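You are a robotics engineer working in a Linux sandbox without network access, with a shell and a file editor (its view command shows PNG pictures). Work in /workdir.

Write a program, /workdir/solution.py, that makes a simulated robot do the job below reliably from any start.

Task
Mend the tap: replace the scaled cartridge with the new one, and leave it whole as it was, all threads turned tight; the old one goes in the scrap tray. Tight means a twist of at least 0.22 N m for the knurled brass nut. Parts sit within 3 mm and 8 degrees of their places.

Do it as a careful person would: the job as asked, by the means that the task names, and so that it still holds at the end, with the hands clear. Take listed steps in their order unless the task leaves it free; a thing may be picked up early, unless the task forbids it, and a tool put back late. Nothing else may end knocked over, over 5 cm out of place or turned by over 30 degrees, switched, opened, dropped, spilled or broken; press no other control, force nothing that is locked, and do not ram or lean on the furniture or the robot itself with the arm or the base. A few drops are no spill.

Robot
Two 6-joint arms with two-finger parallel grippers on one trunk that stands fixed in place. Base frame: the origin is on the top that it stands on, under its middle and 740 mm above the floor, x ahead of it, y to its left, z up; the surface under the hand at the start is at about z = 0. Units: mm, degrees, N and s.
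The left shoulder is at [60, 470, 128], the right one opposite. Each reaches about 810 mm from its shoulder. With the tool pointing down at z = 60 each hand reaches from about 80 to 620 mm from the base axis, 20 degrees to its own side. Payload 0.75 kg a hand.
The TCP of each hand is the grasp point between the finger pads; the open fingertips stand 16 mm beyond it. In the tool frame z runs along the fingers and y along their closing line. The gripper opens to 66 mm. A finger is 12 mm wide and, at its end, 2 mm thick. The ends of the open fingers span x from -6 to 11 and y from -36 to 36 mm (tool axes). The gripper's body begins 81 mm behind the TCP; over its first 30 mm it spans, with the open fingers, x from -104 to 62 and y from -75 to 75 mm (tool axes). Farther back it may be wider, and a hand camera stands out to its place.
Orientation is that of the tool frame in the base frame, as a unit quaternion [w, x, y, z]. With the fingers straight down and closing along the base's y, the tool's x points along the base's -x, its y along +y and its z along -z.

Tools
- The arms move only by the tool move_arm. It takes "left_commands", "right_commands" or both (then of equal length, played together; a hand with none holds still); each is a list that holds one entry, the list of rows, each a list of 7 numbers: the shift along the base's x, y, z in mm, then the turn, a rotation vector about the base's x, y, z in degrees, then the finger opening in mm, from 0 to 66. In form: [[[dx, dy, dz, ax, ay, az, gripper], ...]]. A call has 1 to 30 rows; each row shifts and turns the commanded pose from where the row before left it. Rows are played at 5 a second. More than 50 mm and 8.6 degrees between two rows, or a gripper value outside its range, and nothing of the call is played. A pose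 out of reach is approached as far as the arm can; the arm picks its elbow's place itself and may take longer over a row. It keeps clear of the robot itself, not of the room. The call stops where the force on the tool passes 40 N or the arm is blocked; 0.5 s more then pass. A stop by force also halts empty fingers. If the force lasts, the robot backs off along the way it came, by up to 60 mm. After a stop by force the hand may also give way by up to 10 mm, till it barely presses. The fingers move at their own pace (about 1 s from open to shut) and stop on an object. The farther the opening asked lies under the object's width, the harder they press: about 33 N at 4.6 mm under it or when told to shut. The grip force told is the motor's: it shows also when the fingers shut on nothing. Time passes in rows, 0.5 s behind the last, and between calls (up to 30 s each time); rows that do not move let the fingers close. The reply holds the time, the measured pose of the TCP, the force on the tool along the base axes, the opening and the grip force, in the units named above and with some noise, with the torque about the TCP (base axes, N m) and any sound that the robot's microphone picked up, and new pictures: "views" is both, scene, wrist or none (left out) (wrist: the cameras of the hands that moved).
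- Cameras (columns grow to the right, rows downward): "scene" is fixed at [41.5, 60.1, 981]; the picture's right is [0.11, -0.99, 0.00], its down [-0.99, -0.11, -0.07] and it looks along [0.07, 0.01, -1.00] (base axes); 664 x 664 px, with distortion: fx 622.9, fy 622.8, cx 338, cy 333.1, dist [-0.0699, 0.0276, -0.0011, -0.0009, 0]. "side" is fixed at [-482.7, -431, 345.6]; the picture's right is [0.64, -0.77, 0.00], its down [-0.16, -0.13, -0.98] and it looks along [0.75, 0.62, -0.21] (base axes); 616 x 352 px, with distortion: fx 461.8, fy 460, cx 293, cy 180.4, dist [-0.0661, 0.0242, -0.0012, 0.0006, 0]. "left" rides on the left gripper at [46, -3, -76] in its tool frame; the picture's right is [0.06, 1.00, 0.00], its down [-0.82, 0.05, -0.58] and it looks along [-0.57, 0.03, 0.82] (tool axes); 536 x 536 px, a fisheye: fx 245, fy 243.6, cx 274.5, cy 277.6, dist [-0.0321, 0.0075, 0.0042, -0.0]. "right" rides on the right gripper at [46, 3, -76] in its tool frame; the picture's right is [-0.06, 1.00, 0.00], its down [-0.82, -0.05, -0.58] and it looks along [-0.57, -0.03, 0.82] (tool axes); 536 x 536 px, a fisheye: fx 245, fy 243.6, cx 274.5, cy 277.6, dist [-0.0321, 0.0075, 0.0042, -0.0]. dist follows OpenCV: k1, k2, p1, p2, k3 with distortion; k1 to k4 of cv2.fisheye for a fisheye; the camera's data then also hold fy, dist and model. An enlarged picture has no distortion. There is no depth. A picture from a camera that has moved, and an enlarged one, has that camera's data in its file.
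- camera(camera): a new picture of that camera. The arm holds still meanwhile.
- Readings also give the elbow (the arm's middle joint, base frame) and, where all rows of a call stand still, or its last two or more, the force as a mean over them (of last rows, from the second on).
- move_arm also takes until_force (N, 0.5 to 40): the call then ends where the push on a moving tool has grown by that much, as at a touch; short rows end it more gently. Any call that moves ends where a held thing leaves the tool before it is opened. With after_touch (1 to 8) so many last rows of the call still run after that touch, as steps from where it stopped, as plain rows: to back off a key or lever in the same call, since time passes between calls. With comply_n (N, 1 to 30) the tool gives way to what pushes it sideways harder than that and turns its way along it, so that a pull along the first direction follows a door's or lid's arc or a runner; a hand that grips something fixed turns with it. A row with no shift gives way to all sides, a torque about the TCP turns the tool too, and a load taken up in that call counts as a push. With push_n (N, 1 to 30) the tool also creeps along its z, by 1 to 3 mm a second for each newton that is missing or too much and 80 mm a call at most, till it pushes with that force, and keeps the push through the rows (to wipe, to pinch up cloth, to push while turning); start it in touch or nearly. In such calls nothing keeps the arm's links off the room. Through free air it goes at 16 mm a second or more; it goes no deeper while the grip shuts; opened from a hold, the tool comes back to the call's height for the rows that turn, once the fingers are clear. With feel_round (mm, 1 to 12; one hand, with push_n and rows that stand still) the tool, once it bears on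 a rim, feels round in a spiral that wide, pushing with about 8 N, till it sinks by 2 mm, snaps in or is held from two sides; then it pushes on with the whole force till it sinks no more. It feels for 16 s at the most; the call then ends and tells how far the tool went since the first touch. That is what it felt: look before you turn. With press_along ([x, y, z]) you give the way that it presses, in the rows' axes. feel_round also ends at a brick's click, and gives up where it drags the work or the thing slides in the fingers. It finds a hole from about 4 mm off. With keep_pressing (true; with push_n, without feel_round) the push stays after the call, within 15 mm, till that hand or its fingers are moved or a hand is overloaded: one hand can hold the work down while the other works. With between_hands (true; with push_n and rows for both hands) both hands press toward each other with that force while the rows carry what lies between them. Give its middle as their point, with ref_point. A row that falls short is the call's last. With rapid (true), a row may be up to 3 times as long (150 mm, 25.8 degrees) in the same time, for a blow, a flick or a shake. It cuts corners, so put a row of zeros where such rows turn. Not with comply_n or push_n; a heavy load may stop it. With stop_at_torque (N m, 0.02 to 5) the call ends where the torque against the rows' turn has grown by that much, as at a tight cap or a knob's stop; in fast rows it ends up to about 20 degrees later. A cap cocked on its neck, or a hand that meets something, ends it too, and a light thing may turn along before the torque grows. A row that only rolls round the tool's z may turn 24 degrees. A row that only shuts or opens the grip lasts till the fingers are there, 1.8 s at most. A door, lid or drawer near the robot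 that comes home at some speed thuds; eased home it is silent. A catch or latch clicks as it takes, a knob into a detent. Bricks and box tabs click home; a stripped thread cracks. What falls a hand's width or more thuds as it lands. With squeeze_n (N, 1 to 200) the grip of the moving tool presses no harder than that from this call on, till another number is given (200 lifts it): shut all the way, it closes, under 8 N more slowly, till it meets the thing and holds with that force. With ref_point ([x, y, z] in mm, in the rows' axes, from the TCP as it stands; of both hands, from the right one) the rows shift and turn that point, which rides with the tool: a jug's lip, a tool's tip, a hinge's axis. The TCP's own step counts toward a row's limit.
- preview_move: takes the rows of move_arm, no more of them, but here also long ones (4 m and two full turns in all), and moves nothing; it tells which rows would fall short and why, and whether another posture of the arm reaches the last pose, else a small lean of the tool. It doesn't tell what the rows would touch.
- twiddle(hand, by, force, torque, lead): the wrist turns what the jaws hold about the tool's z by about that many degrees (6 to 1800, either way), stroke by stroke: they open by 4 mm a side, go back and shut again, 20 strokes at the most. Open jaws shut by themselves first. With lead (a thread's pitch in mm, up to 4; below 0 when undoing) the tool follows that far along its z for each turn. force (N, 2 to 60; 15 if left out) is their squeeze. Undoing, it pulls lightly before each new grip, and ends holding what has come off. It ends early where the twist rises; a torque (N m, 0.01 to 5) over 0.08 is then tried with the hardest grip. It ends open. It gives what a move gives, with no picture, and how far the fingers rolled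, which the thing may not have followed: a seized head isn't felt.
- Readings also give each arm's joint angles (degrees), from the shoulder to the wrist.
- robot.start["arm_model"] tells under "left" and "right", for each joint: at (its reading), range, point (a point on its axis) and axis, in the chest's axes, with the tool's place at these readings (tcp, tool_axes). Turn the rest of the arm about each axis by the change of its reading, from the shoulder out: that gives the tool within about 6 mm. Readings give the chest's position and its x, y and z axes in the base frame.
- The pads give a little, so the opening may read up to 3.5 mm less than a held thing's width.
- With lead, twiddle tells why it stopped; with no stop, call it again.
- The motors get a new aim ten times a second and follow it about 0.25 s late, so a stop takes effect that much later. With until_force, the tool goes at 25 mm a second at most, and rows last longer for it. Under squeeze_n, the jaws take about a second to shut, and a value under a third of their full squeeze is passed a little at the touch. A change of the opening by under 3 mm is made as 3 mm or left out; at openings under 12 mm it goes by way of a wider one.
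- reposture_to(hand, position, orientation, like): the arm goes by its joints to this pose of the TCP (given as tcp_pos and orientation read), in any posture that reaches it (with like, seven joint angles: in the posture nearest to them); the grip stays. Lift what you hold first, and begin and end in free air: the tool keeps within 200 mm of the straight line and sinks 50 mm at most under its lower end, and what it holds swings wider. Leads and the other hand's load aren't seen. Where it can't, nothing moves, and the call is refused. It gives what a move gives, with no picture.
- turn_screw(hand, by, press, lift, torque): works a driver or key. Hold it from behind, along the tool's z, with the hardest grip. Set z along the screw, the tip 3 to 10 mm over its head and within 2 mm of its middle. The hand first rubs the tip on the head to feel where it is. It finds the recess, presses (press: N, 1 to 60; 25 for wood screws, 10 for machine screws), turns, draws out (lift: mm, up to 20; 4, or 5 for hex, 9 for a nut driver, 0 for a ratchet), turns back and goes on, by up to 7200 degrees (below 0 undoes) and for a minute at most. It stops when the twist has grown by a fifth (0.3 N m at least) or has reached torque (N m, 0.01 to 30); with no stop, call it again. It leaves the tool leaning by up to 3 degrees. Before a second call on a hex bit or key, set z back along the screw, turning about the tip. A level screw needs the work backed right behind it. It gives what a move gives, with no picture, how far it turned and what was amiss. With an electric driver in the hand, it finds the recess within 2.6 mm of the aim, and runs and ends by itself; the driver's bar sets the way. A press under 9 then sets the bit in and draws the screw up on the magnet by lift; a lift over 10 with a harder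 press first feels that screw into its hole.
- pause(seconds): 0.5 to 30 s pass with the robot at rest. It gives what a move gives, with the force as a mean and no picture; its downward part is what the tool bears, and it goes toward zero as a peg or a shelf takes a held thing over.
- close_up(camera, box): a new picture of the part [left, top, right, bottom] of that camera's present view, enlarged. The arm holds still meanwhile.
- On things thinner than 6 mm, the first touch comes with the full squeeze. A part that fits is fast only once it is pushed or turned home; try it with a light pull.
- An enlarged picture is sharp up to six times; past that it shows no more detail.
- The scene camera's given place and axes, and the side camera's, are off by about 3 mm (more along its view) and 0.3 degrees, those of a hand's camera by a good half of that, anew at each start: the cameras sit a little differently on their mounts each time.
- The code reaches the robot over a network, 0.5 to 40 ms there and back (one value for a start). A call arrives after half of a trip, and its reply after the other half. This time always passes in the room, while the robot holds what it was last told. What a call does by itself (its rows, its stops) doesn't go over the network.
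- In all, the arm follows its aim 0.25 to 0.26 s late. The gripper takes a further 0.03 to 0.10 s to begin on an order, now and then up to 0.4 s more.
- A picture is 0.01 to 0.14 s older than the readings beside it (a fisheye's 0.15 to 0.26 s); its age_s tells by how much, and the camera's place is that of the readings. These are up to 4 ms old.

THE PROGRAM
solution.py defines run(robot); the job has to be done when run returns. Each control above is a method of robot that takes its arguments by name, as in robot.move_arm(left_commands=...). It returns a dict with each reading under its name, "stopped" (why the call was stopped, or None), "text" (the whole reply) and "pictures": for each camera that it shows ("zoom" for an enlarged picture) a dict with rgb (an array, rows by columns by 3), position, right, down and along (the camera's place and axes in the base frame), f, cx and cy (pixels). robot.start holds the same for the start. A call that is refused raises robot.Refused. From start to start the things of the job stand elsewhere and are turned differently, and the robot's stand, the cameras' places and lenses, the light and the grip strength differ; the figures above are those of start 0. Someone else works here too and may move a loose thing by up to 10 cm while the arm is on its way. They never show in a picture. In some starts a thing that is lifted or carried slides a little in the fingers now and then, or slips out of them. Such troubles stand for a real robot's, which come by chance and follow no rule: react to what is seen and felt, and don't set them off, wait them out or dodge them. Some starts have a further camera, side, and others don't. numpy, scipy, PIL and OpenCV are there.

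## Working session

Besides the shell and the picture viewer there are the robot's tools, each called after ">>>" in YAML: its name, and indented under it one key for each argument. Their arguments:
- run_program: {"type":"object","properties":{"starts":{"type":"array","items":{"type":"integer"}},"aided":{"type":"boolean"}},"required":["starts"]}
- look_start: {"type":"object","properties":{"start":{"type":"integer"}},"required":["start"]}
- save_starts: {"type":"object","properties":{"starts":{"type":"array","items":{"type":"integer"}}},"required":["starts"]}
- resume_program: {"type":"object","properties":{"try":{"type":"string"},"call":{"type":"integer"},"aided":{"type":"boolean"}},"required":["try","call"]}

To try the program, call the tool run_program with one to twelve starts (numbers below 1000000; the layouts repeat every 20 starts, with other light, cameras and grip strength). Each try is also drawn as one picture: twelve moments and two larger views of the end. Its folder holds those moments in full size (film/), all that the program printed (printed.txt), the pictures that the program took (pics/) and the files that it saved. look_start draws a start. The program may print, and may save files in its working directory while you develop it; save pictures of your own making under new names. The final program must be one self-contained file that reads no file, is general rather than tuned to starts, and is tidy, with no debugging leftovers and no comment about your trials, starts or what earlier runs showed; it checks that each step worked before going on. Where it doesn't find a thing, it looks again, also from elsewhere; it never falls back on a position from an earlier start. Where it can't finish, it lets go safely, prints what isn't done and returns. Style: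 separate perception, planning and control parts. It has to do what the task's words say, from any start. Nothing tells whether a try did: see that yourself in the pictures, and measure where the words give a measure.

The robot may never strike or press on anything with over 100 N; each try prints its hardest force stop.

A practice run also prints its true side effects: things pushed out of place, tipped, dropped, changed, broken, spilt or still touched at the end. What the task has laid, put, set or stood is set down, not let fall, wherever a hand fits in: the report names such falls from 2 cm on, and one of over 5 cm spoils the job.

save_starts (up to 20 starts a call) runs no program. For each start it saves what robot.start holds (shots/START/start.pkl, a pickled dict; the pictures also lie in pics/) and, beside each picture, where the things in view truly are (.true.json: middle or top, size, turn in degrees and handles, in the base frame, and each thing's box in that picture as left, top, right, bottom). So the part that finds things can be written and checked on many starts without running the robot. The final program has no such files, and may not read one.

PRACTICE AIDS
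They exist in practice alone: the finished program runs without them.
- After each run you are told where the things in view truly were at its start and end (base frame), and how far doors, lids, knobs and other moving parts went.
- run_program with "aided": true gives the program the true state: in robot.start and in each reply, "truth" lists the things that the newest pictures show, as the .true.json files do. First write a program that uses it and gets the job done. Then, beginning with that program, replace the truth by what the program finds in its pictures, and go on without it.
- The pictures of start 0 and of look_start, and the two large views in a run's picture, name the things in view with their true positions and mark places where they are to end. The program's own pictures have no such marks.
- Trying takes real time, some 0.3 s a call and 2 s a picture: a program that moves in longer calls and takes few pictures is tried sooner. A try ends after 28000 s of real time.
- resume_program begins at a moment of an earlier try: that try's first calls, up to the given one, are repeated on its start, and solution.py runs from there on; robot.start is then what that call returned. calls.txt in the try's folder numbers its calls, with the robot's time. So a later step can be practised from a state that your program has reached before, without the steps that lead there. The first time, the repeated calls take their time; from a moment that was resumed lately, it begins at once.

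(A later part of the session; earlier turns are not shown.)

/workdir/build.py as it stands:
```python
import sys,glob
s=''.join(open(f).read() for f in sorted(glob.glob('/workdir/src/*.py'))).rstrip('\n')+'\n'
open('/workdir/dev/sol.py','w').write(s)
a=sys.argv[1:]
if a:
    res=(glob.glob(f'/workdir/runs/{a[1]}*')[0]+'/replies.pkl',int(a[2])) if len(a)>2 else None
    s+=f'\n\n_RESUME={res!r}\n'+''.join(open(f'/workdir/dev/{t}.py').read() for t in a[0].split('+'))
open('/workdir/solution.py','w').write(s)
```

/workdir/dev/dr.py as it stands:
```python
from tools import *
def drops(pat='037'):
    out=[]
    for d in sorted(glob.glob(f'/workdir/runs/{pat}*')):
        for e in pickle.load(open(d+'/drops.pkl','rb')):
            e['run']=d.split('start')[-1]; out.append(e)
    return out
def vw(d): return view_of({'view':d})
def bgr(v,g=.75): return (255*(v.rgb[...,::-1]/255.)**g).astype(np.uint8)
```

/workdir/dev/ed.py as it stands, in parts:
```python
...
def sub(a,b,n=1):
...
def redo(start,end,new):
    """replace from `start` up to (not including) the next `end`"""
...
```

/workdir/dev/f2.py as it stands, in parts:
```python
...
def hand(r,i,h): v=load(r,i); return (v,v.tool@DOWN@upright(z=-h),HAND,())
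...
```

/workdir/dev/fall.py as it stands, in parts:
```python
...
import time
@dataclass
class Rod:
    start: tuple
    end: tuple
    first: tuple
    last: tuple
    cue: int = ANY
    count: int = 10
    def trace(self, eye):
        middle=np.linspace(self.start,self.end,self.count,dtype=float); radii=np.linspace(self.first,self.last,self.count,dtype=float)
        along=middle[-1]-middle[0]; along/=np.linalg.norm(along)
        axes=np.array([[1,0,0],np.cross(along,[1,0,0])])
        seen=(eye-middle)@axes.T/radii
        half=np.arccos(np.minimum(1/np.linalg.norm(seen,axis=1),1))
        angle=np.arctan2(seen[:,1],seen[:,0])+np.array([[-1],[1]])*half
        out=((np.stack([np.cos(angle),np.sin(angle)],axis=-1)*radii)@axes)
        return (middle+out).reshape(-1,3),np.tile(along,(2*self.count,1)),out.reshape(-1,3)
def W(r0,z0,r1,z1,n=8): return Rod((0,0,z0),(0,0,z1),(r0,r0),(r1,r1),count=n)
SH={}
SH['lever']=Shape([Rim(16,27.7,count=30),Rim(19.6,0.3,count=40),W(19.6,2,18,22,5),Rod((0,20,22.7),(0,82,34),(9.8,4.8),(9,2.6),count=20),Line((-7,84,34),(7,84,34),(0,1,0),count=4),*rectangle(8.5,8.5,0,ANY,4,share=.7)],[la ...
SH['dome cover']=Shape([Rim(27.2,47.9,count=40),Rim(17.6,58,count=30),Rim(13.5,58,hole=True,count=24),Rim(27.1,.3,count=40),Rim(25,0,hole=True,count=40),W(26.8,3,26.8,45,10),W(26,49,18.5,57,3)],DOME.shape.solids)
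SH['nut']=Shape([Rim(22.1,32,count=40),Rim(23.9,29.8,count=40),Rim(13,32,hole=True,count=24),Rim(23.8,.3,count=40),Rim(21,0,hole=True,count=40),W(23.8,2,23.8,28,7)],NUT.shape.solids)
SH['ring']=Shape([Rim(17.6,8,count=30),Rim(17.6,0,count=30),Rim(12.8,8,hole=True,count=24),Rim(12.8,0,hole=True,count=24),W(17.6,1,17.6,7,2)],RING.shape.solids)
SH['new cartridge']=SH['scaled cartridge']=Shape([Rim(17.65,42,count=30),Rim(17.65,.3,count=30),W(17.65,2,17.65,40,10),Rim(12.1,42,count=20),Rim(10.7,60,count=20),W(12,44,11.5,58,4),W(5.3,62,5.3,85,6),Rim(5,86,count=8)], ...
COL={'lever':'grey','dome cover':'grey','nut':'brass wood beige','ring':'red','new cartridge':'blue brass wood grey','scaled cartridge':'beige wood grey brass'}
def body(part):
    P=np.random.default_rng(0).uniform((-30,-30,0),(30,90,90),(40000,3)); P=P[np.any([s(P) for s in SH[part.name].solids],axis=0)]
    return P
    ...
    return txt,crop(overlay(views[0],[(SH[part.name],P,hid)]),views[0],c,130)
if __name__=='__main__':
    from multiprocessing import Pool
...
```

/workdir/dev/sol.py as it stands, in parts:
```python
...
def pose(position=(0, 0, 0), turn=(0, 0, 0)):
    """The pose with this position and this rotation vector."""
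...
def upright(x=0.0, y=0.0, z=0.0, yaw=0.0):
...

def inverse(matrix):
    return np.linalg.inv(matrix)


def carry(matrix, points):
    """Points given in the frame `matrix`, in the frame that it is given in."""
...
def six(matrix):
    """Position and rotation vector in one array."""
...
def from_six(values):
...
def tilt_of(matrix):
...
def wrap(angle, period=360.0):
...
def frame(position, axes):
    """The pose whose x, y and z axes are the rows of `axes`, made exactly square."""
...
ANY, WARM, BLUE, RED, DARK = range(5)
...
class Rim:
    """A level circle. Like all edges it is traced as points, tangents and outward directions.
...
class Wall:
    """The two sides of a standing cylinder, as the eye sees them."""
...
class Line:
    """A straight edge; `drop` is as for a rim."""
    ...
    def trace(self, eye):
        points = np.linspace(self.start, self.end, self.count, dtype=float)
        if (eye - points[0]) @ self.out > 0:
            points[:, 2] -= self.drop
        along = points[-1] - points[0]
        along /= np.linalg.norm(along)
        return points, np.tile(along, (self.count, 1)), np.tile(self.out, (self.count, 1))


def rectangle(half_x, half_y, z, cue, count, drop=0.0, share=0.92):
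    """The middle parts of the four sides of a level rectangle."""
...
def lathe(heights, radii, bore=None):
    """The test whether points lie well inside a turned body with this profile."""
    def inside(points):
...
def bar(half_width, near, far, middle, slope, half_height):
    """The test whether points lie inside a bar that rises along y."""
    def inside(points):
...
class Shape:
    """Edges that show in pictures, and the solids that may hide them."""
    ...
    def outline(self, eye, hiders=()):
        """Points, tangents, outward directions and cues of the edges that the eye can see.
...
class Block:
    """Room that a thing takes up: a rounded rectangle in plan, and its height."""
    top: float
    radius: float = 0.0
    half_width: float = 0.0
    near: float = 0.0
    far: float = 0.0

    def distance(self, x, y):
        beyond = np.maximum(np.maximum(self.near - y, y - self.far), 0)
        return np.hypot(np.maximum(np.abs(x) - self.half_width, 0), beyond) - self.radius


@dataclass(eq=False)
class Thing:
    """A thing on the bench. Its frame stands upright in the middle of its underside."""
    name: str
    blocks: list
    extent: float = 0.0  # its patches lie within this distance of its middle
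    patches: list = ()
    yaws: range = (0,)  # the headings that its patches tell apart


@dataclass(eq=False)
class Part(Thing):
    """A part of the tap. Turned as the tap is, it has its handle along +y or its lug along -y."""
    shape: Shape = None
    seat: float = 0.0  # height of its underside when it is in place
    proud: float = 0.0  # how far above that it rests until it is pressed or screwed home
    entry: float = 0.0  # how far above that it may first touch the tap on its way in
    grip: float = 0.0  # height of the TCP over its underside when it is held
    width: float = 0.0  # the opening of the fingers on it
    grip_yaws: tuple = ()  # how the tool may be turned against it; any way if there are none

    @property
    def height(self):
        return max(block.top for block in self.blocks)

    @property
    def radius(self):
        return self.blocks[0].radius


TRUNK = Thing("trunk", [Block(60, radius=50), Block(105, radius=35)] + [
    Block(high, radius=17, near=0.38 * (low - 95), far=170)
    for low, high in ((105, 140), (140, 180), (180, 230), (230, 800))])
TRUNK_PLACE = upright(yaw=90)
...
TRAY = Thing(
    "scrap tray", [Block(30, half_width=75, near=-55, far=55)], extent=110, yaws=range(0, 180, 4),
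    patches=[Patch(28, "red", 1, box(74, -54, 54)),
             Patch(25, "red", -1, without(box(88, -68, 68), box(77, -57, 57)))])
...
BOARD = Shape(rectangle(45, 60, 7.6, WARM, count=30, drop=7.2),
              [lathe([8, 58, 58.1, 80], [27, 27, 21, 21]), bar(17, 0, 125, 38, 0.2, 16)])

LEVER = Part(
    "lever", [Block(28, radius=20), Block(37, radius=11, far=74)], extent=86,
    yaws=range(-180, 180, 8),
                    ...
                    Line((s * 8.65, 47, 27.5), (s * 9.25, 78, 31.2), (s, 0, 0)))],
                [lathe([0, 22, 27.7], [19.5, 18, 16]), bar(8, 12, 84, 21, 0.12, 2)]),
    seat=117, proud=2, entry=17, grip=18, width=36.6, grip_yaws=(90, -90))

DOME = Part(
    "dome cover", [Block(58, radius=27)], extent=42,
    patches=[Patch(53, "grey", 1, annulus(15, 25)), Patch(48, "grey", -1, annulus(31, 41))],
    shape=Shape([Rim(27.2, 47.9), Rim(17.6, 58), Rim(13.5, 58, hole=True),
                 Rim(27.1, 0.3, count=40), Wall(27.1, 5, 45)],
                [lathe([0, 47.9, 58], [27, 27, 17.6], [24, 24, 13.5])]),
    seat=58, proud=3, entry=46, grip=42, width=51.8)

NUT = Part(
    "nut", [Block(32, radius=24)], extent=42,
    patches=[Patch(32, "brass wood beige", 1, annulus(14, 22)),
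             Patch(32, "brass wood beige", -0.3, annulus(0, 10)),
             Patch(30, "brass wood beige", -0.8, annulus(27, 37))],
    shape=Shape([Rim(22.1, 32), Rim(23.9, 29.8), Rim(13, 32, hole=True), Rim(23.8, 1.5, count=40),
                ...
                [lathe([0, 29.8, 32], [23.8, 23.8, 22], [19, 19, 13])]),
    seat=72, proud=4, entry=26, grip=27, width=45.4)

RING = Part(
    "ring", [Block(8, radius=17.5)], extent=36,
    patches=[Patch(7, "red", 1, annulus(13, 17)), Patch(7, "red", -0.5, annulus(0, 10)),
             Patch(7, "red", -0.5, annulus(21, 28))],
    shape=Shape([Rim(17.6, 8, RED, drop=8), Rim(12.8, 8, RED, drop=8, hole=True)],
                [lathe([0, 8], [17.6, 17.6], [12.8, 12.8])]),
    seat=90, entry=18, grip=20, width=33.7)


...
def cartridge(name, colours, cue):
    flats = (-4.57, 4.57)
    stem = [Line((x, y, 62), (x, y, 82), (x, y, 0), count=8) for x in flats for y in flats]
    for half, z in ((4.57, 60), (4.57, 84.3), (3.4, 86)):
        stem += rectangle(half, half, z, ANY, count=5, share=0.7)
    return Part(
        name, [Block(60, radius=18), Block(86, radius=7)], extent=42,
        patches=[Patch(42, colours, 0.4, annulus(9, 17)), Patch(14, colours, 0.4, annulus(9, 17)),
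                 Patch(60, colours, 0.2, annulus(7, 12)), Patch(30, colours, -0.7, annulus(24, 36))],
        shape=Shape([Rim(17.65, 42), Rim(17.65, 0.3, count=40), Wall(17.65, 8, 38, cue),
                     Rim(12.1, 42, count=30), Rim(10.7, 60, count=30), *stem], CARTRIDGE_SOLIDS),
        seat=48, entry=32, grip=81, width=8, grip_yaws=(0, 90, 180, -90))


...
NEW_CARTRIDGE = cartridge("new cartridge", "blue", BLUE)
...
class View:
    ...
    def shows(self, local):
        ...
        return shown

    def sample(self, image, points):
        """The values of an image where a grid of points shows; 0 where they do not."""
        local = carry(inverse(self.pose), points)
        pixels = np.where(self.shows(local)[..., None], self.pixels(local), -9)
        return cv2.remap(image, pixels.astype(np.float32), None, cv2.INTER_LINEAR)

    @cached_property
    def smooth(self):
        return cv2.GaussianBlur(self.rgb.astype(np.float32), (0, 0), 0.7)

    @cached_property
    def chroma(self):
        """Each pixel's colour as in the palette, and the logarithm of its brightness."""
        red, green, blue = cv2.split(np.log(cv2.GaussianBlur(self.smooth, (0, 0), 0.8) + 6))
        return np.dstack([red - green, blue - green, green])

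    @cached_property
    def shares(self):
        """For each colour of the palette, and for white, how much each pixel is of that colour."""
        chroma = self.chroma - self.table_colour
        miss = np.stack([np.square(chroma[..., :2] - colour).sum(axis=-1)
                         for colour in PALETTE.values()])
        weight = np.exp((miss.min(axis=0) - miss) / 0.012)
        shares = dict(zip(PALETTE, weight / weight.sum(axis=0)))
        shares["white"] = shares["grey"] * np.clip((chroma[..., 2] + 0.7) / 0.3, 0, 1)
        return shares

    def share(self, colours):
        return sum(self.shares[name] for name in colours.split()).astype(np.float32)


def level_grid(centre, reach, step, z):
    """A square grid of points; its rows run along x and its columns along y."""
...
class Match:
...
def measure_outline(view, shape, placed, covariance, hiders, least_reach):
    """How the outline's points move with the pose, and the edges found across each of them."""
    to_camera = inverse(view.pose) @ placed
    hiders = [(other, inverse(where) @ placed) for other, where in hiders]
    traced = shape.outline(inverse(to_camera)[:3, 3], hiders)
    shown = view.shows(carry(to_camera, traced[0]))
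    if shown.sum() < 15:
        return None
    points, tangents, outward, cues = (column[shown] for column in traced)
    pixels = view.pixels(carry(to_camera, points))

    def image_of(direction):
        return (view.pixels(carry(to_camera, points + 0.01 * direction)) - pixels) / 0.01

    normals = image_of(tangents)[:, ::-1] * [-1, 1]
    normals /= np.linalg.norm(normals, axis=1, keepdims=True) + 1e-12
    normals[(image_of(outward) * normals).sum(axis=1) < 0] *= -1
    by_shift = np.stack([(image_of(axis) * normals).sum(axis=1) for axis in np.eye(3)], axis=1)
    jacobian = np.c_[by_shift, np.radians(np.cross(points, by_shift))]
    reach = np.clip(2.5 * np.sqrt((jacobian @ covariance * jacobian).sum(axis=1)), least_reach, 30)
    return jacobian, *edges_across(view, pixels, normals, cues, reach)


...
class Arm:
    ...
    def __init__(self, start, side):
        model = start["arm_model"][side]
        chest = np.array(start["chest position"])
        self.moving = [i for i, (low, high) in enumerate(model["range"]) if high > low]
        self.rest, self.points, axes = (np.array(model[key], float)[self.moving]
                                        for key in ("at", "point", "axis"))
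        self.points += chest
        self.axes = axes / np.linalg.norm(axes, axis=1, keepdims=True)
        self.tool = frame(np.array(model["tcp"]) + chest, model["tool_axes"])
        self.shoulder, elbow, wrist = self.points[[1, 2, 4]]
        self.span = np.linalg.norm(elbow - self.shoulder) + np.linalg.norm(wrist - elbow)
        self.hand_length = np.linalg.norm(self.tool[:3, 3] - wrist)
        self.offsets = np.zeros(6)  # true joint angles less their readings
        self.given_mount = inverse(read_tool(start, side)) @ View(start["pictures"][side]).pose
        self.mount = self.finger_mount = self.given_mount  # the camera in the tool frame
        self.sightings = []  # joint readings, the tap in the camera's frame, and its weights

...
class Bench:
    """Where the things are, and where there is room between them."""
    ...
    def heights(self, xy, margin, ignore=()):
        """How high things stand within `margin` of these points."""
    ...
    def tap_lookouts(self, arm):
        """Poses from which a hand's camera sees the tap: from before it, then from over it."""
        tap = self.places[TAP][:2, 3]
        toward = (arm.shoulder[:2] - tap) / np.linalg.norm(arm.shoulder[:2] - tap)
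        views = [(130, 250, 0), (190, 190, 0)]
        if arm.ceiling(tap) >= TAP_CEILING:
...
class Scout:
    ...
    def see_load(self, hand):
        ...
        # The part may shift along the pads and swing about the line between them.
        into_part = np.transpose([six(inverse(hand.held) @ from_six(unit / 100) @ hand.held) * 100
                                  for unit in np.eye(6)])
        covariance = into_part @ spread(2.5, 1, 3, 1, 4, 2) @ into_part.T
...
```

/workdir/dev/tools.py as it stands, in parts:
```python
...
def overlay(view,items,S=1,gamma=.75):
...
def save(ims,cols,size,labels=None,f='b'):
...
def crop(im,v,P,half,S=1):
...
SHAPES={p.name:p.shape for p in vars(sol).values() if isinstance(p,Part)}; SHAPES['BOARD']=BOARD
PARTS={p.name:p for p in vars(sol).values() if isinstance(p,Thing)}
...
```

View /workdir/view/b.png

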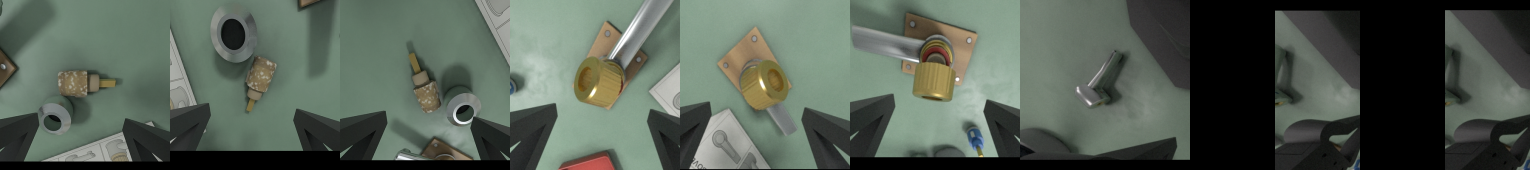

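```bash
cd /workdir; cp -r src src_v35; grep -h "settle x" runs/03[45]*/log.txt | sed -E 's/.*settle x([0-9]+).*/\1/' | sort -n | uniq -c | tr '\n' ' '; grep -h "settle x1[012]" runs/03[45]*/log.txt | cut -c1-150 | head; cd dev; python - <<'E'
from ed import *
redo('@dataclass\nclass Wall:','@dataclass\nclass Line:','''@dataclass
class Rod:
    """The two sides of a rod, as the eye sees them. Each end is an ellipse with two half axes."""
    start: tuple
    end: tuple
    first: tuple
    last: tuple
    cue: int = ANY
    count: int = 10

    def trace(self, eye):
        middle = np.linspace(self.start, self.end, self.count, dtype=float)
        halves = np.linspace(self.first, self.last, self.count, dtype=float)
        along = unit(middle[-1] - middle[0])
        axes = np.array([[1, 0, 0], np.cross(along, [1, 0, 0])])
        x, y = ((eye - middle) @ axes.T / halves).T
        angle = np.arctan2(y, x) + np.outer([-1, 1], np.arccos(1 / np.maximum(np.hypot(x, y), 1)))
        out = (np.stack([np.cos(angle), np.sin(angle)], axis=-1) * halves @ axes).reshape(-1, 3)
        return np.tile(middle, (2, 1)) + out, np.tile(along, (len(out), 1)), unit(out)


def wall(radius, low, high, cue=ANY, count=10, top_radius=None):
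    """The two sides of a standing cylinder or cone."""
    return Rod((0, 0, low), (0, 0, high), (radius,) * 2, (top_radius or radius,) * 2, cue, count)


''')
sub('''        along = points[-1] - points[0]
        along /= np.linalg.norm(along)
''','''        along = unit(points[-1] - points[0])
''')
sub('def inverse(matrix):','''def unit(vectors):
    return vectors / (np.linalg.norm(vectors, axis=-1, keepdims=True) + 1e-12)


def inverse(matrix):''')
sub('self.axes = axes / np.linalg.norm(axes, axis=1, keepdims=True)','self.axes = unit(axes)')
sub('''    normals = image_of(tangents)[:, ::-1] * [-1, 1]
    normals /= np.linalg.norm(normals, axis=1, keepdims=True) + 1e-12
''','''    normals = unit(image_of(tangents)[:, ::-1] * [-1, 1])
''')
sub('toward = (arm.shoulder[:2] - tap) / np.linalg.norm(arm.shoulder[:2] - tap)','toward = unit(arm.shoulder[:2] - tap)')
sub('''[six(inverse(hand.held) @ from_six(unit / 100) @ hand.held) * 100
                                  for unit in np.eye(6)]''','''[six(inverse(hand.held) @ from_six(step / 100) @ hand.held) * 100
                                  for step in np.eye(6)]''')
sub('Wall(','wall(',0)
sub('''@dataclass
class Patch:''','''def turned(heights, radii, bore=None):
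    """The shape of a turned body with this profile, good for any direction of view."""
    profile = list(zip(heights, radii))
    edges = [Rim(radius, z, count=int(1.6 * radius)) for z, radius in profile]
    edges += [wall(radius, low + 1, high - 1, count=int((high - low) / 4), top_radius=top_radius)
              for (low, radius), (high, top_radius) in zip(profile, profile[1:]) if high - low >= 8]
    if bore:
        edges += [Rim(bore[end], heights[end], hole=True, count=int(1.6 * bore[end]))
                  for end in (0, -1)]
    return Shape(edges, [lathe(heights, radii, bore)])


@dataclass
class Patch:''')
redo('''    far: float = 0.0

    def distance''','@dataclass(eq=False)\nclass Thing','''    far: float = 0.0
    hollow: bool = False  # whether only its outline stands so high

    def distance(self, x, y):
        aside, beyond = np.abs(x) - self.half_width, np.maximum(self.near - y, y - self.far)
        if self.hollow:
            return np.abs(np.maximum(aside, beyond)) - self.radius
        return np.hypot(np.maximum(aside, 0), np.maximum(beyond, 0)) - self.radius


@dataclass
class Hold:
    """A way to take a part that lies anyhow: across its axis, at height `z` of its own frame."""
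    z: float
    width: float
    yaws: range = range(0, 360, 15)  # how the closing line may be turned about that axis
    slants: tuple = (0, 180)  # how far the fingers may be from pointing along it, top to bottom


''')
sub('@dataclass(eq=False)','@dataclass(eq=False, repr=False)',0)
sub('''    grip_yaws: tuple = ()  # how the tool may be turned against it; any way if there are none
''','''    grip_yaws: tuple = ()  # how the tool may be turned against it; any way if there are none
    contour: Shape = None  # a simpler shape, by which it is known in any attitude
    holds: list = ()

    @cached_property
    def body(self):
        """Points that are spread evenly through the part."""
        points = np.random.default_rng(0).uniform((-30, -30, 0), (30, 90, 90), (50000, 3))
        return points[np.any([inside(points) for inside in self.contour.solids], axis=0)][:400]

    @property
    def middle(self):
        return (self.body.mean(axis=0) + [0, 0, self.height / 2]) * [0, 1, 0.5]
''')
sub('''    "scrap tray", [Block(30, half_width=75, near=-55, far=55)], extent=110, yaws=range(0, 180, 4),
''','''    "scrap tray", [Block(4, half_width=75, near=-55, far=55),
                   Block(30, radius=4, half_width=71, near=-51, far=51, hollow=True)],
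    extent=110, yaws=range(0, 180, 4),
''')
sub('''LEVER = Part(
''','''HUB = turned([0, 22, 27.7], [19.5, 18, 16])
LEVER = Part(
''')
sub('''                [lathe([0, 22, 27.7], [19.5, 18, 16]), bar(8, 12, 84, 21, 0.12, 2)]),
    seat=117, proud=2, entry=17, grip=18, width=36.6, grip_yaws=(90, -90))
''','''                [*HUB.solids, bar(8, 12, 84, 21, 0.12, 2)]),
    contour=Shape([*HUB.edges, *rectangle(8.5, 8.5, 0, ANY, count=4, share=0.7),
                   Rod((0, 20, 22.7), (0, 82, 34), (9.8, 4.8), (9, 2.6), count=20),
                   Line((-7, 84, 34), (7, 84, 34), (0, 1, 0), count=4)],
                  [*HUB.solids, bar(8, 12, 84, 19, 0.18, 2.5)]),
    seat=117, proud=2, entry=17, grip=18, width=36.6, grip_yaws=(90, -90),
    holds=[Hold(12, 37, yaws=(90, -90), slants=(0, 30)),
           Hold(6, 38, yaws=(0, 180), slants=(90, 180))])
''')
sub('''    seat=58, proud=3, entry=46, grip=42, width=51.8)''','''    contour=turned([0, 48, 58], [27, 27, 17.6], [25, 25, 13.5]),
    seat=58, proud=3, entry=46, grip=42, width=51.8, holds=[Hold(22, 52), Hold(38, 52)])''')
sub('''    seat=72, proud=4, entry=26, grip=27, width=45.4)''','''    contour=turned([0, 29.8, 32], [23.8, 23.8, 22], [21, 21, 13]),
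    seat=72, proud=4, entry=26, grip=27, width=45.4, holds=[Hold(15, 45.4)])''')
sub('''    seat=90, entry=18, grip=20, width=33.7)
''','''    contour=turned([0, 8], [17.6, 17.6], [12.8, 12.8]),
    seat=90, entry=18, grip=20, width=33.7, holds=[Hold(4, 33.7, slants=(0, 100))])''')
sub('''        seat=48, entry=32, grip=81, width=8, grip_yaws=(0, 90, 180, -90))''','''        contour=turned([0, 42, 42.1, 60, 60.1, 86], [17.6, 17.6, 12, 11.2, 5.3, 5.3]),
        seat=48, entry=32, grip=81, width=8, grip_yaws=(0, 90, 180, -90),
        holds=[Hold(18, 35), Hold(34, 35)])''')
sub('''    def share(self, colours):
''','''    @cached_property
    def edge_gaps(self):
        """For twelve directions, how far each pixel is from an edge that faces that way."""
        light = 500 * np.log(cv2.GaussianBlur(self.smooth, (0, 0), 0.8) + 12)
        dx, dy = (cv2.Sobel(light, cv2.CV_32F, *order) for order in ((1, 0), (0, 1)))
        edges = cv2.Canny(dx.astype(np.int16), dy.astype(np.int16), 48, 96, L2gradient=True) > 0
        facing = np.angle(np.square(dx + 1j * dy).sum(axis=-1), deg=True) / 2
        masks = [edges & (np.abs(wrap(facing - angle, 180)) < 15) for angle in range(0, 180, 15)]
        return np.stack([cv2.distanceTransform(np.uint8(~mask), cv2.DIST_L2, 3) for mask in masks])

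    def share(self, colours):
''')
open('/workdir/src/d3_fallen.py','w').write('''def clues(view, part, before, allowed):
    """The middles of blots of a part's colour, clearest first; `before` shows which are not new."""
    grid = level_grid((200, 0), 560, 4, 20)
    colours = part.patches[0].colours
    blots = view.sample(view.share(colours), grid)
    if before:
        old = before.sample(before.share(colours), grid)
        change = np.abs(view.sample(view.chroma, grid) - before.sample(before.chroma, grid))[..., 2]
        blots = np.maximum(blots - cv2.dilate(old, None), 0) + 0.3 * np.clip(change - 0.15, 0, 0.5)
    blots = blots * allowed(grid[..., :2])
    score = cv2.GaussianBlur(blots, (0, 0), 4) - cv2.GaussianBlur(blots, (0, 0), 12)
    peaks = (score > 0.03) & (score == cv2.dilate(score, np.ones((19, 19))))
    return list(grid[peaks][np.argsort(-score[peaks])][:, :2])


class Likeness:
    """Judges poses of a part, in any attitude, by the edges and the colours of several views."""

    def __init__(self, views, part, hiders):
        self.views, self.part, self.hiders = views, part, hiders
        self.colours = [view.share(part.patches[0].colours) for view in views]

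    def judge(self, placed, shifts, tolerance):
        """The best of these shifts of a pose: its score, its score per outline point, the pose."""
        part, scores, count = self.part, np.zeros(len(shifts)), 1e-9
        hiders = [(shape, inverse(where) @ placed) for shape, where in self.hiders]
        for view, colours in zip(self.views, self.colours):
            to_camera = inverse(view.pose) @ placed
            points, tangents, *_ = part.contour.outline(inverse(to_camera)[:3, 3], hiders)
            shown = view.shows(carry(to_camera, points))
            pixels = view.pixels(carry(to_camera, points[shown]))
            along = view.pixels(carry(to_camera, (points + tangents)[shown])) - pixels
            facing = np.round(np.angle(along @ [1j, -1], deg=True) / 15).astype(int) % 12
            middle = carry(to_camera, part.middle)
            scale = view.focal[0] / np.linalg.norm(middle)
            moves = view.pixels(middle + shifts @ view.pose[:3, :3]) - view.pixels(middle)

            def moved(pixels):
                return np.clip(np.round(pixels + moves[:, None]), 0, view.size - 1).astype(int).T[::-1]

            gaps = view.edge_gaps[(facing[:, None], *moved(pixels))]
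            colour = colours[tuple(moved(view.pixels(carry(to_camera, part.body[:60]))))].mean(axis=0)
            near = np.exp(-0.5 * np.square(gaps / (tolerance * scale)))
            weights = np.linalg.norm(along, axis=1) / scale
            scores += weights @ (near * np.minimum(0.4 + 1.5 * colour, 1) + 0.2 * colour - 0.5)
            count += weights.sum()
        best = scores.argmax()
        return scores[best], scores[best] / count, pose(shifts[best]) @ placed

    def polish(self, placed):
        random, centred = np.random.default_rng(0), pose(self.part.middle)
        for size, tolerance in ((8, 2), (5, 1.5), (3, 1.2)):
            shifts = cube(size / 2, size / 4, np.array([-1, 0, 1]) * size / 3)
            best = self.judge(placed, shifts, tolerance)
            for turn in random.normal(0, 0.6 * size, (14, 3)):
                trial = best[2] @ centred @ pose(turn=turn) @ inverse(centred)
                best = max(best, self.judge(trial, shifts, tolerance), key=lambda found: found[0])
            placed = best[2]
        return best

    def find(self, xy, on_tap):
        """The likeliest pose near this place, on the tap or on the table: its score and the pose."""
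        part, found = self.part, []
        shifts = cube(30, 3, np.arange(0, 55, 9) if on_tap else (0, 8))
        for attitude in attitudes(part):
            if on_tap and tilt_of(attitude) > 65:
                continue
            placed = attitude @ pose(-part.middle)
            z = part.seat + part.middle[2] if on_tap else -carry(placed, part.body)[:, 2].min()
            found.append(self.judge(upright(*xy, z) @ placed, shifts, 2.5))
        found.sort(key=lambda each: -each[0])
        return max((self.polish(each[2]) for each in found[:8]), key=lambda each: each[0])[1:]


def cube(reach, step, heights):
    return np.vstack([level_grid((0, 0), reach, step, z).reshape(-1, 3) for z in heights])


def attitudes(part):
    """Turns that cover the ways in which a part may come to rest and that its contour tells apart."""
    if part is LEVER:
        tilts = [(tilt, 36) for tilt in range(-150, 181, 30)]
    else:
        tilts = [(tilt, max(int(24 * np.sin(np.radians(tilt))), 1))
                 for tilt in range(0, 91 if part is RING else 181, 15)]
    return [upright(yaw=yaw) @ pose(turn=(0, tilt, 0))
            for tilt, count in tilts for yaw in np.arange(count) * 360 / count]


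''')
E
cd ..; python build.py dbg; cat > dev/fall2.py <<'E'
from dr import *
import time
CEN={'lever':(0,32,18.5)}
def setup(e):
    pl=e['places']; return [vw(d) for d in e['views'][:2]],[(BOARD,pl['tap'])]+[(SHAPES[n],pl[n]) for n in e['fitted']]
def one(i):
    e=D[i]; part=PARTS[e['part']]; t=e['truth']; c=np.array(t['centre']); views,hid=setup(e); ontap=c[2]>60
    xy=e['places']['tap'][:2,3] if ontap else c[:2]+np.random.default_rng(i).uniform(-8,8,2)
    t0=time.time(); s,P=Likeness(views,part,hid).find(xy,ontap)
    err=carry(P,CEN.get(part.name,(0,0,part.height/2)))-c
    bad=abs(tilt_of(P)-t['tilt'])>10 and part is not RING or np.abs(err).max()>7
    return f"{i} {part.name[:4]} t{t['tilt']}/{tilt_of(P):.0f} s{s:.2f}"+(f" BAD{np.round(err)}" if bad else ''),crop(overlay(views[0],[(part.contour,P,hid)]),views[0],c,130),time.time()-t0
def neg(a):
    i,name,ontap=a; e=D[i]; views,hid=setup(e); c=np.array(e['truth']['centre'])
    s,P=Likeness(views,PARTS[name],hid).find(c[:2],ontap); return f"{i}:{name[:4]}{'T' if ontap else ''} {s:.2f}"
D=drops()
if __name__=='__main__':
    from multiprocessing import Pool
    if sys.argv[1:]==['neg']:
        A=[(25,'lever',1),(41,'lever',1),(9,'dome cover',1),(21,'dome cover',1),(5,'nut',1),(43,'nut',1),(44,'ring',1),(6,'ring',1),(44,'new cartridge',1),(0,'dome cover',0),(22,'dome cover',0),(3,'lever',0),(20,'lever',0),(11,'lever',0),(4,'scaled cartridge',0),(14,'nut',0),(28,'nut',0),(7,'scaled cartridge',0),(8,'ring',0),(25,'lever',0),(25,'dome cover',0),(5,'nut',0),(5,'scaled cartridge',0),(43,'dome cover',0),(37,'dome cover',0)]
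        print(*Pool(2).map(neg,A,1),sep=' | ')
    else:
        idx=[int(a) for a in sys.argv[1:]] or [i for i in range(len(D)) if i not in(2,17,35,38)]
        R=Pool(2).map(one,idx,1); print(*[r[0] for r in R],sep=' | '); print(max(r[2] for r in R))
        save([r[1] for r in R],8,200,[str(i) for i in idx])
E
cd dev; export OMP_NUM_THREADS=1; python fall2.py; python fall2.py neg
```

```text
     70 0     316 1     133 2     171 3      78 4      41 5      17 6       5 7       2 8       1 9       2 12     c208 settle x12 [  6.6 -92.5 119.9] y95 o32.0 M-0.05 miss [-0.6 -3.9 -2.6  0.2 -0.2  7.6]
    c221 settle x12 [  6.4 -93.1 119.8] y95 o32.0 M-0.04 miss [ -0.4  -3.3 -41.5   0.1  -0.1   7.5]
0 leve t174/169 s0.42 | 1 dome t29/29 s0.45 | 3 dome t90/89 s0.35 | 4 nut t180/178 s0.41 | 5 ring t0/6 s0.52 | 6 scal t3/3 s0.36 | 7 new  t90/88 s0.35 | 8 leve t174/172 s0.44 | 9 nut t12/12 s0.59 | 10 leve t124/124 s0.32 | 11 dome t90/89 s0.38 | 12 nut t180/179 s0.50 | 13 ring t0/11 s0.59 | 14 scal t90/88 s0.38 | 15 new  t90/87 s0.36 | 16 leve t0/2 s0.36 | 18 nut t39/38 s0.54 | 19 leve t174/175 s0.45 | 20 dome t90/87 s0.35 | 21 nut t12/12 s0.60 | 22 leve t174/168 s0.44 BAD[ 1. -6. 10.] | 23 dome t31/30 s0.43 | 24 leve t174/175 s0.45 | 25 dome t0/0 s0.53 | 26 nut t90/93 s0.47 | 27 ring t0/10 s0.61 | 28 scal t90/8 s0.20 BAD[-12. -10.  17.] | 29 new  t0/1 s0.40 | 30 leve t174/171 s0.46 | 31 dome t180/180 s0.42 | 32 nut t180/179 s0.49 | 33 ring t180/3 s0.52 | 34 scal t19/20 s0.39 | 36 nut t58/15 s0.27 BAD[ 10.   2. -12.] | 37 leve t0/2 s0.49 | 39 new  t0/1 s0.44 | 40 leve t170/166 s0.40 | 41 dome t0/1 s0.49 | 42 nut t0/2 s0.42 | 43 ring t0/6 s0.52 | 44 scal t0/1 s0.39 | 45 new  t90/91 s0.33
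20.39966344833374
25:leveT 0.28 | 41:leveT 0.24 | 9:domeT -0.04 | 21:domeT 0.03 | 5:nutT 0.40 | 43:nutT 0.42 | 44:ringT -0.27 | 6:ringT -0.26 | 44:new T -0.22 | 0:dome 0.21 | 22:dome 0.18 | 3:leve 0.13 | 20:leve 0.15 | 11:leve 0.19 | 4:scal -0.10 | 14:nut 0.25 | 28:nut 0.28 | 7:scal 0.28 | 8:ring -0.27 | 25:leve 0.44 | 25:dome 0.22 | 5:nut 0.36 | 5:scal 0.45 | 43:dome 0.27 | 37:dome 0.23
```

```bash
cd /workdir/dev; python - <<'E'
from ed import *
redo('''    @cached_property
    def edge_gaps(self):''','    def share(self, colours):','''    def edge_maps(self, width):
        """For twelve directions: how much nearer each pixel is to such an edge than is usual there."""
        light = 500 * np.log(cv2.GaussianBlur(self.smooth, (0, 0), 0.8) + 12)
        dx, dy = (cv2.Sobel(light, cv2.CV_32F, *order) for order in ((1, 0), (0, 1)))
        edges = cv2.Canny(dx.astype(np.int16), dy.astype(np.int16), 48, 96, L2gradient=True) > 0
        facing = np.angle(np.square(dx + 1j * dy).sum(axis=-1), deg=True) / 2
        maps = []
        for angle in range(0, 180, 15):
            others = np.uint8(~edges | (np.abs(wrap(facing - angle, 180)) > 15))
            near = np.exp(-0.5 * np.square(cv2.distanceTransform(others, cv2.DIST_L2, 3) / width))
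            maps.append(near - 0.8 * cv2.GaussianBlur(near, (0, 0), 4 * width))
        return np.stack(maps)

''')
redo('class Likeness:','def cube(','''class Likeness:
    """Finds a part in any attitude near a point, by the edges and colours of several views."""

    def __init__(self, views, part, point, hiders):
        self.views, self.part, self.point, self.hiders = views, part, point, hiders
        self.colours = [view.share(part.patches[0].colours) for view in views]
        self.scales = [view.focal[0] / np.linalg.norm(point - view.pose[:3, 3]) for view in views]
        self.edges = None

    def tolerate(self, miss):
        self.edges = [view.edge_maps(miss * scale) for view, scale in zip(self.views, self.scales)]

    def judge(self, placed, shifts):
        """The best of these shifts of a pose: its score, that per outline point, and the pose."""
        part, scores, count = self.part, np.zeros(len(shifts)), 1e-9
        hiders = [(shape, inverse(where) @ placed) for shape, where in self.hiders]
        for view, edges, colours, scale in zip(self.views, self.edges, self.colours, self.scales):
            to_camera = inverse(view.pose) @ placed
            points, tangents, *_ = part.contour.outline(inverse(to_camera)[:3, 3], hiders)
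            shown = view.shows(carry(to_camera, points))
            outline, ahead, body, middle = (view.pixels(carry(to_camera, each)) for each in (
                points[shown], (points + tangents)[shown], part.body[:60], part.middle))
            moves = view.pixels(carry(to_camera, part.middle + shifts @ placed[:3, :3])) - middle
            along = (ahead - outline) @ [1j, -1]
            facing = np.round(np.angle(along, deg=True) / 15).astype(int) % 12
            near = edges[(facing, *indices(view, outline + moves[:, None]))]
            colour = colours[indices(view, body + moves[:, None])].mean(axis=1, keepdims=True)
            gains = near * np.minimum(0.4 + 1.5 * colour, 1) + 0.2 * colour - 0.35
            scores += gains @ np.abs(along) / scale
            count += np.abs(along).sum() / scale
        best = scores.argmax()
        return scores[best], scores[best] / count, pose(shifts[best]) @ placed

    def polish(self, placed, size):
        """The best pose within about `size` mm and degrees of this one."""
        shifts = cube(size / 2, size / 4, np.array([-1, 0, 1]) * size / 3)
        best, centred = self.judge(placed, shifts), pose(self.part.middle)
        for turn in np.random.default_rng(size).normal(0, 0.6 * size, (16, 3)):
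            trial = self.judge(best[2] @ centred @ pose(turn=turn) @ inverse(centred), shifts)
            best = trial if trial[0] > best[0] else best
        return best

    def find(self, on_tap):
        """The likeliest pose of the part on the tap or on the table: its score and the pose."""
        part, found = self.part, []
        shifts = cube(30, 3, np.arange(0, 55, 9) if on_tap else (0, 8))
        self.tolerate(2.5)
        for tilt, yaws in attitudes(part):
            placed = pose(turn=(0, tilt, 0)) @ pose(-part.middle)
            z = part.seat + part.middle[2] if on_tap else -carry(placed, part.body)[:, 2].min()
            if abs(tilt) < 65 or not on_tap:
                trials = [self.judge(upright(*self.point[:2], z, yaw) @ placed, shifts)
                          for yaw in yaws]
                found += sorted(trials, key=lambda each: -each[0])[:2]
        for keep, size, miss in ((16, 8, 2), (8, 5, 1.5), (4, 3, 1.2)):
            self.tolerate(miss)
            found.sort(key=lambda each: -each[0])
            found = [self.polish(each[2], size) for each in found[:keep]]
        return max(found, key=lambda each: each[0])[1:]


def indices(view, pixels):
    """The rows and the columns of the picture that are nearest to these places in it."""
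    return tuple(np.moveaxis(np.clip(np.round(pixels), 0, view.size - 1).astype(int), -1, 0)[::-1])


''')
redo('def attitudes(part):',None,'''def attitudes(part):
    """Tilts about the y axis, each with yaws, that cover the ways in which a part may rest."""
    if part is LEVER:
        return [(tilt, range(0, 360, 10)) for tilt in range(-150, 181, 30)]
    return [(tilt, np.linspace(0, 360, max(int(24 * np.sin(np.radians(tilt))), 1), endpoint=False))
            for tilt in range(0, 91 if part is RING else 181, 15)]


''')
E
sed -i 's/Likeness(views,part,hid).find(xy,ontap)/Likeness(views,part,np.r_[xy,100 if ontap else 20],hid).find(ontap)/; s/Likeness(views,PARTS\[name\],hid).find(c\[:2\],ontap)/Likeness(views,PARTS[name],np.r_[c[:2],100 if ontap else 20],hid).find(ontap)/; s/ else '"''"'} {s:.2f}"$/ else '"''"'} {s:.2f} z{P[2,3]:.0f} t{tilt_of(P):.0f}"/' fall2.py; cd ..; python build.py dbg; cd dev;  export OMP_NUM_THREADS=1; python fall2.py; python fall2.py neg
```

```text
0 leve t174/171 s0.24 | 1 dome t29/29 s0.31 | 3 dome t90/90 s0.19 | 4 nut t180/178 s0.19 | 5 ring t0/4 s0.26 | 6 scal t3/4 s0.18 | 7 new  t90/90 s0.25 | 8 leve t174/179 s0.28 | 9 nut t12/12 s0.44 | 10 leve t124/124 s0.13 | 11 dome t90/91 s0.24 | 12 nut t180/179 s0.28 | 13 ring t0/6 s0.45 | 14 scal t90/89 s0.26 | 15 new  t90/88 s0.29 | 16 leve t0/11 s0.26 BAD[-1. -5. -5.] | 18 nut t39/38 s0.43 | 19 leve t174/171 s0.25 | 20 dome t90/88 s0.19 | 21 nut t12/13 s0.38 | 22 leve t174/171 s0.30 | 23 dome t31/31 s0.30 | 24 leve t174/172 s0.26 | 25 dome t0/1 s0.40 | 26 nut t90/92 s0.32 | 27 ring t0/8 s0.49 | 28 scal t90/88 s0.29 | 29 new  t0/1 s0.24 | 30 leve t174/170 s0.30 | 31 dome t180/179 s0.19 | 32 nut t180/179 s0.26 | 33 ring t180/2 s0.40 | 34 scal t19/21 s0.25 | 36 nut t58/59 s0.36 | 37 leve t0/14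 s0.20 BAD[ 3.  2. -1.] | 39 new  t0/1 s0.29 | 40 leve t170/168 s0.26 | 41 dome t0/2 s0.36 | 42 nut t0/1 s0.34 | 43 ring t0/2 s0.33 | 44 scal t0/1 s0.24 | 45 new  t90/90 s0.29
29.85574173927307
25:leveT 0.00 z116 t36 | 41:leveT 0.06 z102 t19 | 9:domeT -0.13 z76 t72 | 21:domeT -0.12 z73 t64 | 5:nutT 0.18 z51 t18 | 43:nutT 0.25 z51 t13 | 44:ringT -0.21 z71 t16 | 6:ringT -0.25 z99 t69 | 44:new T -0.19 z49 t1 | 0:dome 0.15 z23 t91 | 22:dome 0.07 z36 t109 | 3:leve 0.02 z21 t17 | 20:leve 0.03 z32 t115 | 11:leve 0.11 z16 t86 | 4:scal -0.10 z45 t165 | 14:nut 0.14 z26 t106 | 28:nut 0.14 z15 t86 | 7:scal 0.19 z16 t89 | 8:ring -0.25 z15 t90 | 25:leve 0.33 z20 t156 | 25:dome 0.15 z40 t141 | 5:nut 0.19 z26 t32 | 5:scal 0.19 z26 t98 | 43:dome 0.24 z22 t96 | 37:dome 0.24 z38 t125
```

```bash
cd /workdir/dev; cat > fall3.py <<'E'
from dr import *
D=drops(); out=[]; ims=[]
for i,e in enumerate(D):
    part=PARTS[e['part']]; b=Bench(); c=np.array(e['truth']['centre'])
    for n,p in e['places'].items():
        if n!='junk': b.places[PARTS[n]]=p
    for f in D[:i]:
        if f['run']==e['run'] and f['truth']['centre'][2]<60: b.places[Thing('j',[Block(30,radius=45 if f['part']=='lever' else 25)])]=upright(*f['truth']['centre'][:2])
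    allowed=lambda xy:b.heights(xy,8,{TRAY})<20
    v,v0=vw(e['scene']),vw(e['scene0'])
    C=clues(v,part,v0,allowed); d=[int(np.linalg.norm(x-c[:2])) for x in C[:4]]
    C2=clues(vw(e['first']),part,None,allowed); d2=[int(np.linalg.norm(x-c[:2])) for x in C2[:4]]
    print(i,part.name[:5],'TAP' if c[2]>60 else '',d,len(C),'hand',d2,len(C2),end=' | ' if i%2==0 else '\n')
    if sys.argv[1:] and str(i) in sys.argv[1:]:
        im=bgr(v).copy()
        for k,x in enumerate(C[:5]): cv2.putText(im,str(k),tuple(v.pixels(carry(inverse(v.pose),[*x,20])).astype(int).tolist()),0,.7,(255,0,255),2)
        ims.append(im)
if ims: save(ims,3,520)
E
python fall3.py
```

```text
0 lever  [9] 1 hand [507, 174, 384, 324] 20 | 1 dome  TAP [30, 169] 2 hand [242, 392, 440, 399] 20
2 lever  [37, 215] 2 hand [671, 365, 472, 207] 20 | 3 dome   [4, 144] 2 hand [13, 344, 561, 505] 16
4 nut  [2, 160] 2 hand [2, 254, 506, 151] 7 | 5 ring TAP [47] 1 hand [47] 1
6 scale TAP [315, 178, 51] 3 hand [436, 350, 730, 53] 23 | 7 new c  [12, 323, 83] 3 hand [16] 1
8 lever  [4, 95, 394, 696] 4 hand [453, 449, 268, 557] 22 | 9 nut TAP [43, 192, 53, 98] 5 hand [57, 49, 409, 45] 7
10 lever  [31, 248] 2 hand [311, 127, 611, 671] 14 | 11 dome   [5, 238] 2 hand [298, 630, 613, 153] 17
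12 nut  [3, 214, 220, 149] 4 hand [7, 228, 146, 158] 7 | 13 ring  [197, 230] 2 hand [301, 346, 293, 242] 4
14 scale  [237, 29, 61, 222] 4 hand [171, 247, 341, 495] 20 | 15 new c  [20, 242, 154] 3 hand [9] 1
16 lever  [18] 1 hand [354, 188, 517, 230] 16 | 17 dome   [27, 360] 2 hand [41, 337, 467, 692] 17
18 nut TAP [52] 1 hand [53, 59, 53, 378] 7 | 19 lever  [9, 194] 2 hand [626, 304, 643, 523] 19
20 dome   [7, 256, 201] 3 hand [13, 359, 509, 431] 17 | 21 nut TAP [49] 1 hand [47, 56, 55, 199] 5
22 lever  [5, 340, 266, 294] 5 hand [527, 160, 504, 342] 14 | 23 dome  TAP [524, 451, 459, 71] 4 hand [463, 329, 544, 530] 19
24 lever  [11, 144] 2 hand [730, 401, 555, 248] 19 | 25 dome  TAP [62, 59] 2 hand [449, 367, 446, 641] 16
26 nut  [8, 342, 211] 3 hand [17, 411, 438, 395] 6 | 27 ring  [3, 93, 205] 3 hand [461, 341, 3] 3
28 scale  [9, 82, 242, 130] 5 hand [12, 554, 363, 689] 24 | 29 new c  [288, 415] 2 hand [5] 1
30 lever  [6, 406, 350] 3 hand [579, 742, 163, 392] 23 | 31 dome   [12, 485, 134] 3 hand [496, 225, 619, 7] 18
32 nut  [4, 311, 198] 3 hand [4, 340, 273, 238] 6 | 33 ring  [2, 270, 130] 3 hand [384, 495, 499, 9] 4
34 scale TAP [475, 101, 246, 104] 5 hand [65, 391, 353, 520] 22 | 35 dome   [10] 1 hand [72, 527, 158, 635] 20
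36 nut TAP [68, 736] 2 hand [85, 36, 43, 501] 7 | 37 lever TAP [538] 1 hand [125, 51, 346, 516] 16
38 dome  TAP [570] 1 hand [51, 472, 367, 231] 13 | 39 new c  [3, 718] 2 hand [2] 1
40 lever  [12] 1 hand [646, 615, 410, 731] 18 | 41 dome  TAP [] 0 hand [498, 341, 544, 382] 19
42 nut  [9, 209] 2 hand [248, 2, 182, 121] 6 | 43 ring TAP [40] 1 hand [289, 177, 47] 3
44 scale TAP [194, 125, 145] 3 hand [337, 451, 542, 496] 20 | 45 new c  [11, 317] 2 hand [] 0
```

```bash
cd /workdir/dev; python - <<'E'
import re
s=open('fall3.py').read()
src=open('/workdir/src/d3_fallen.py').read(); f=src[:src.index('class Likeness')].replace("return list(grid[peaks][np.argsort(-score[peaks])][:, :2])","return sorted(zip(score[peaks],map(tuple,grid[peaks][:,:2])),reverse=True)")
s=s.replace('D=drops();',f+'\nD=drops(); T=[];F=[];')
s=s[:s.index('    C=clues')]+'''    C=clues(v,part,v0,allowed)
    for k,(sc,x) in enumerate(C):
        d=np.linalg.norm(x-c[:2])
        if c[2]<60 and d<40: T.append(f"{part.name[:4]}{sc:.2f}")
        elif sc>.06: F.append(f"{i}{part.name[:4]}{'T' if c[2]>60 else ''}{sc:.2f}@{d:.0f}")
print(*sorted(T));print(*F); print([(p.name,p.middle) for p in (LEVER,DOME,NUT,RING,NEW_CARTRIDGE)])
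'''
exec(s)
E
```

```text
dome0.42 dome0.55 dome0.58 dome0.59 dome0.60 dome0.62 leve0.25 leve0.34 leve0.35 leve0.35 leve0.35 leve0.35 leve0.37 leve0.38 leve0.39 leve0.40 new 0.15 new 0.36 new 0.43 new 0.48 nut0.46 nut0.48 nut0.52 nut0.56 nut0.59 ring0.18 ring0.19 scal0.25 scal0.55
1domeT0.21@31 1domeT0.06@169 4nut0.27@161 6scalT0.46@316 8leve0.15@95 8leve0.14@394 9nutT0.27@43 9nutT0.15@192 9nutT0.14@54 12nut0.14@215 12nut0.13@220 12nut0.08@150 13ring0.07@197 14scal0.57@237 14scal0.08@62 15new 0.07@242 17dome0.07@360 18nutT0.43@52 20dome0.07@257 21nutT0.34@49 22leve0.19@340 22leve0.11@267 22leve0.08@295 23domeT0.19@524 23domeT0.11@452 23domeT0.08@459 26nut0.29@342 28scal0.15@82 30leve0.07@407 34scalT0.08@476 36nutT0.48@68 36nutT0.10@736 37leveT0.13@539 38domeT0.16@570 42nut0.21@210 44scalT0.26@194 44scalT0.06@125
[('lever', array([ 0.  ,  8.4 , 16.83])), ('dome cover', array([-0.  , -0.68, 30.56])), ('nut', array([-0.  , -1.89, 16.19])), ('ring', array([ 0.  , -0.78,  4.  ])), ('new cartridge', array([-0.  , -0.31, 34.7 ]))]
```

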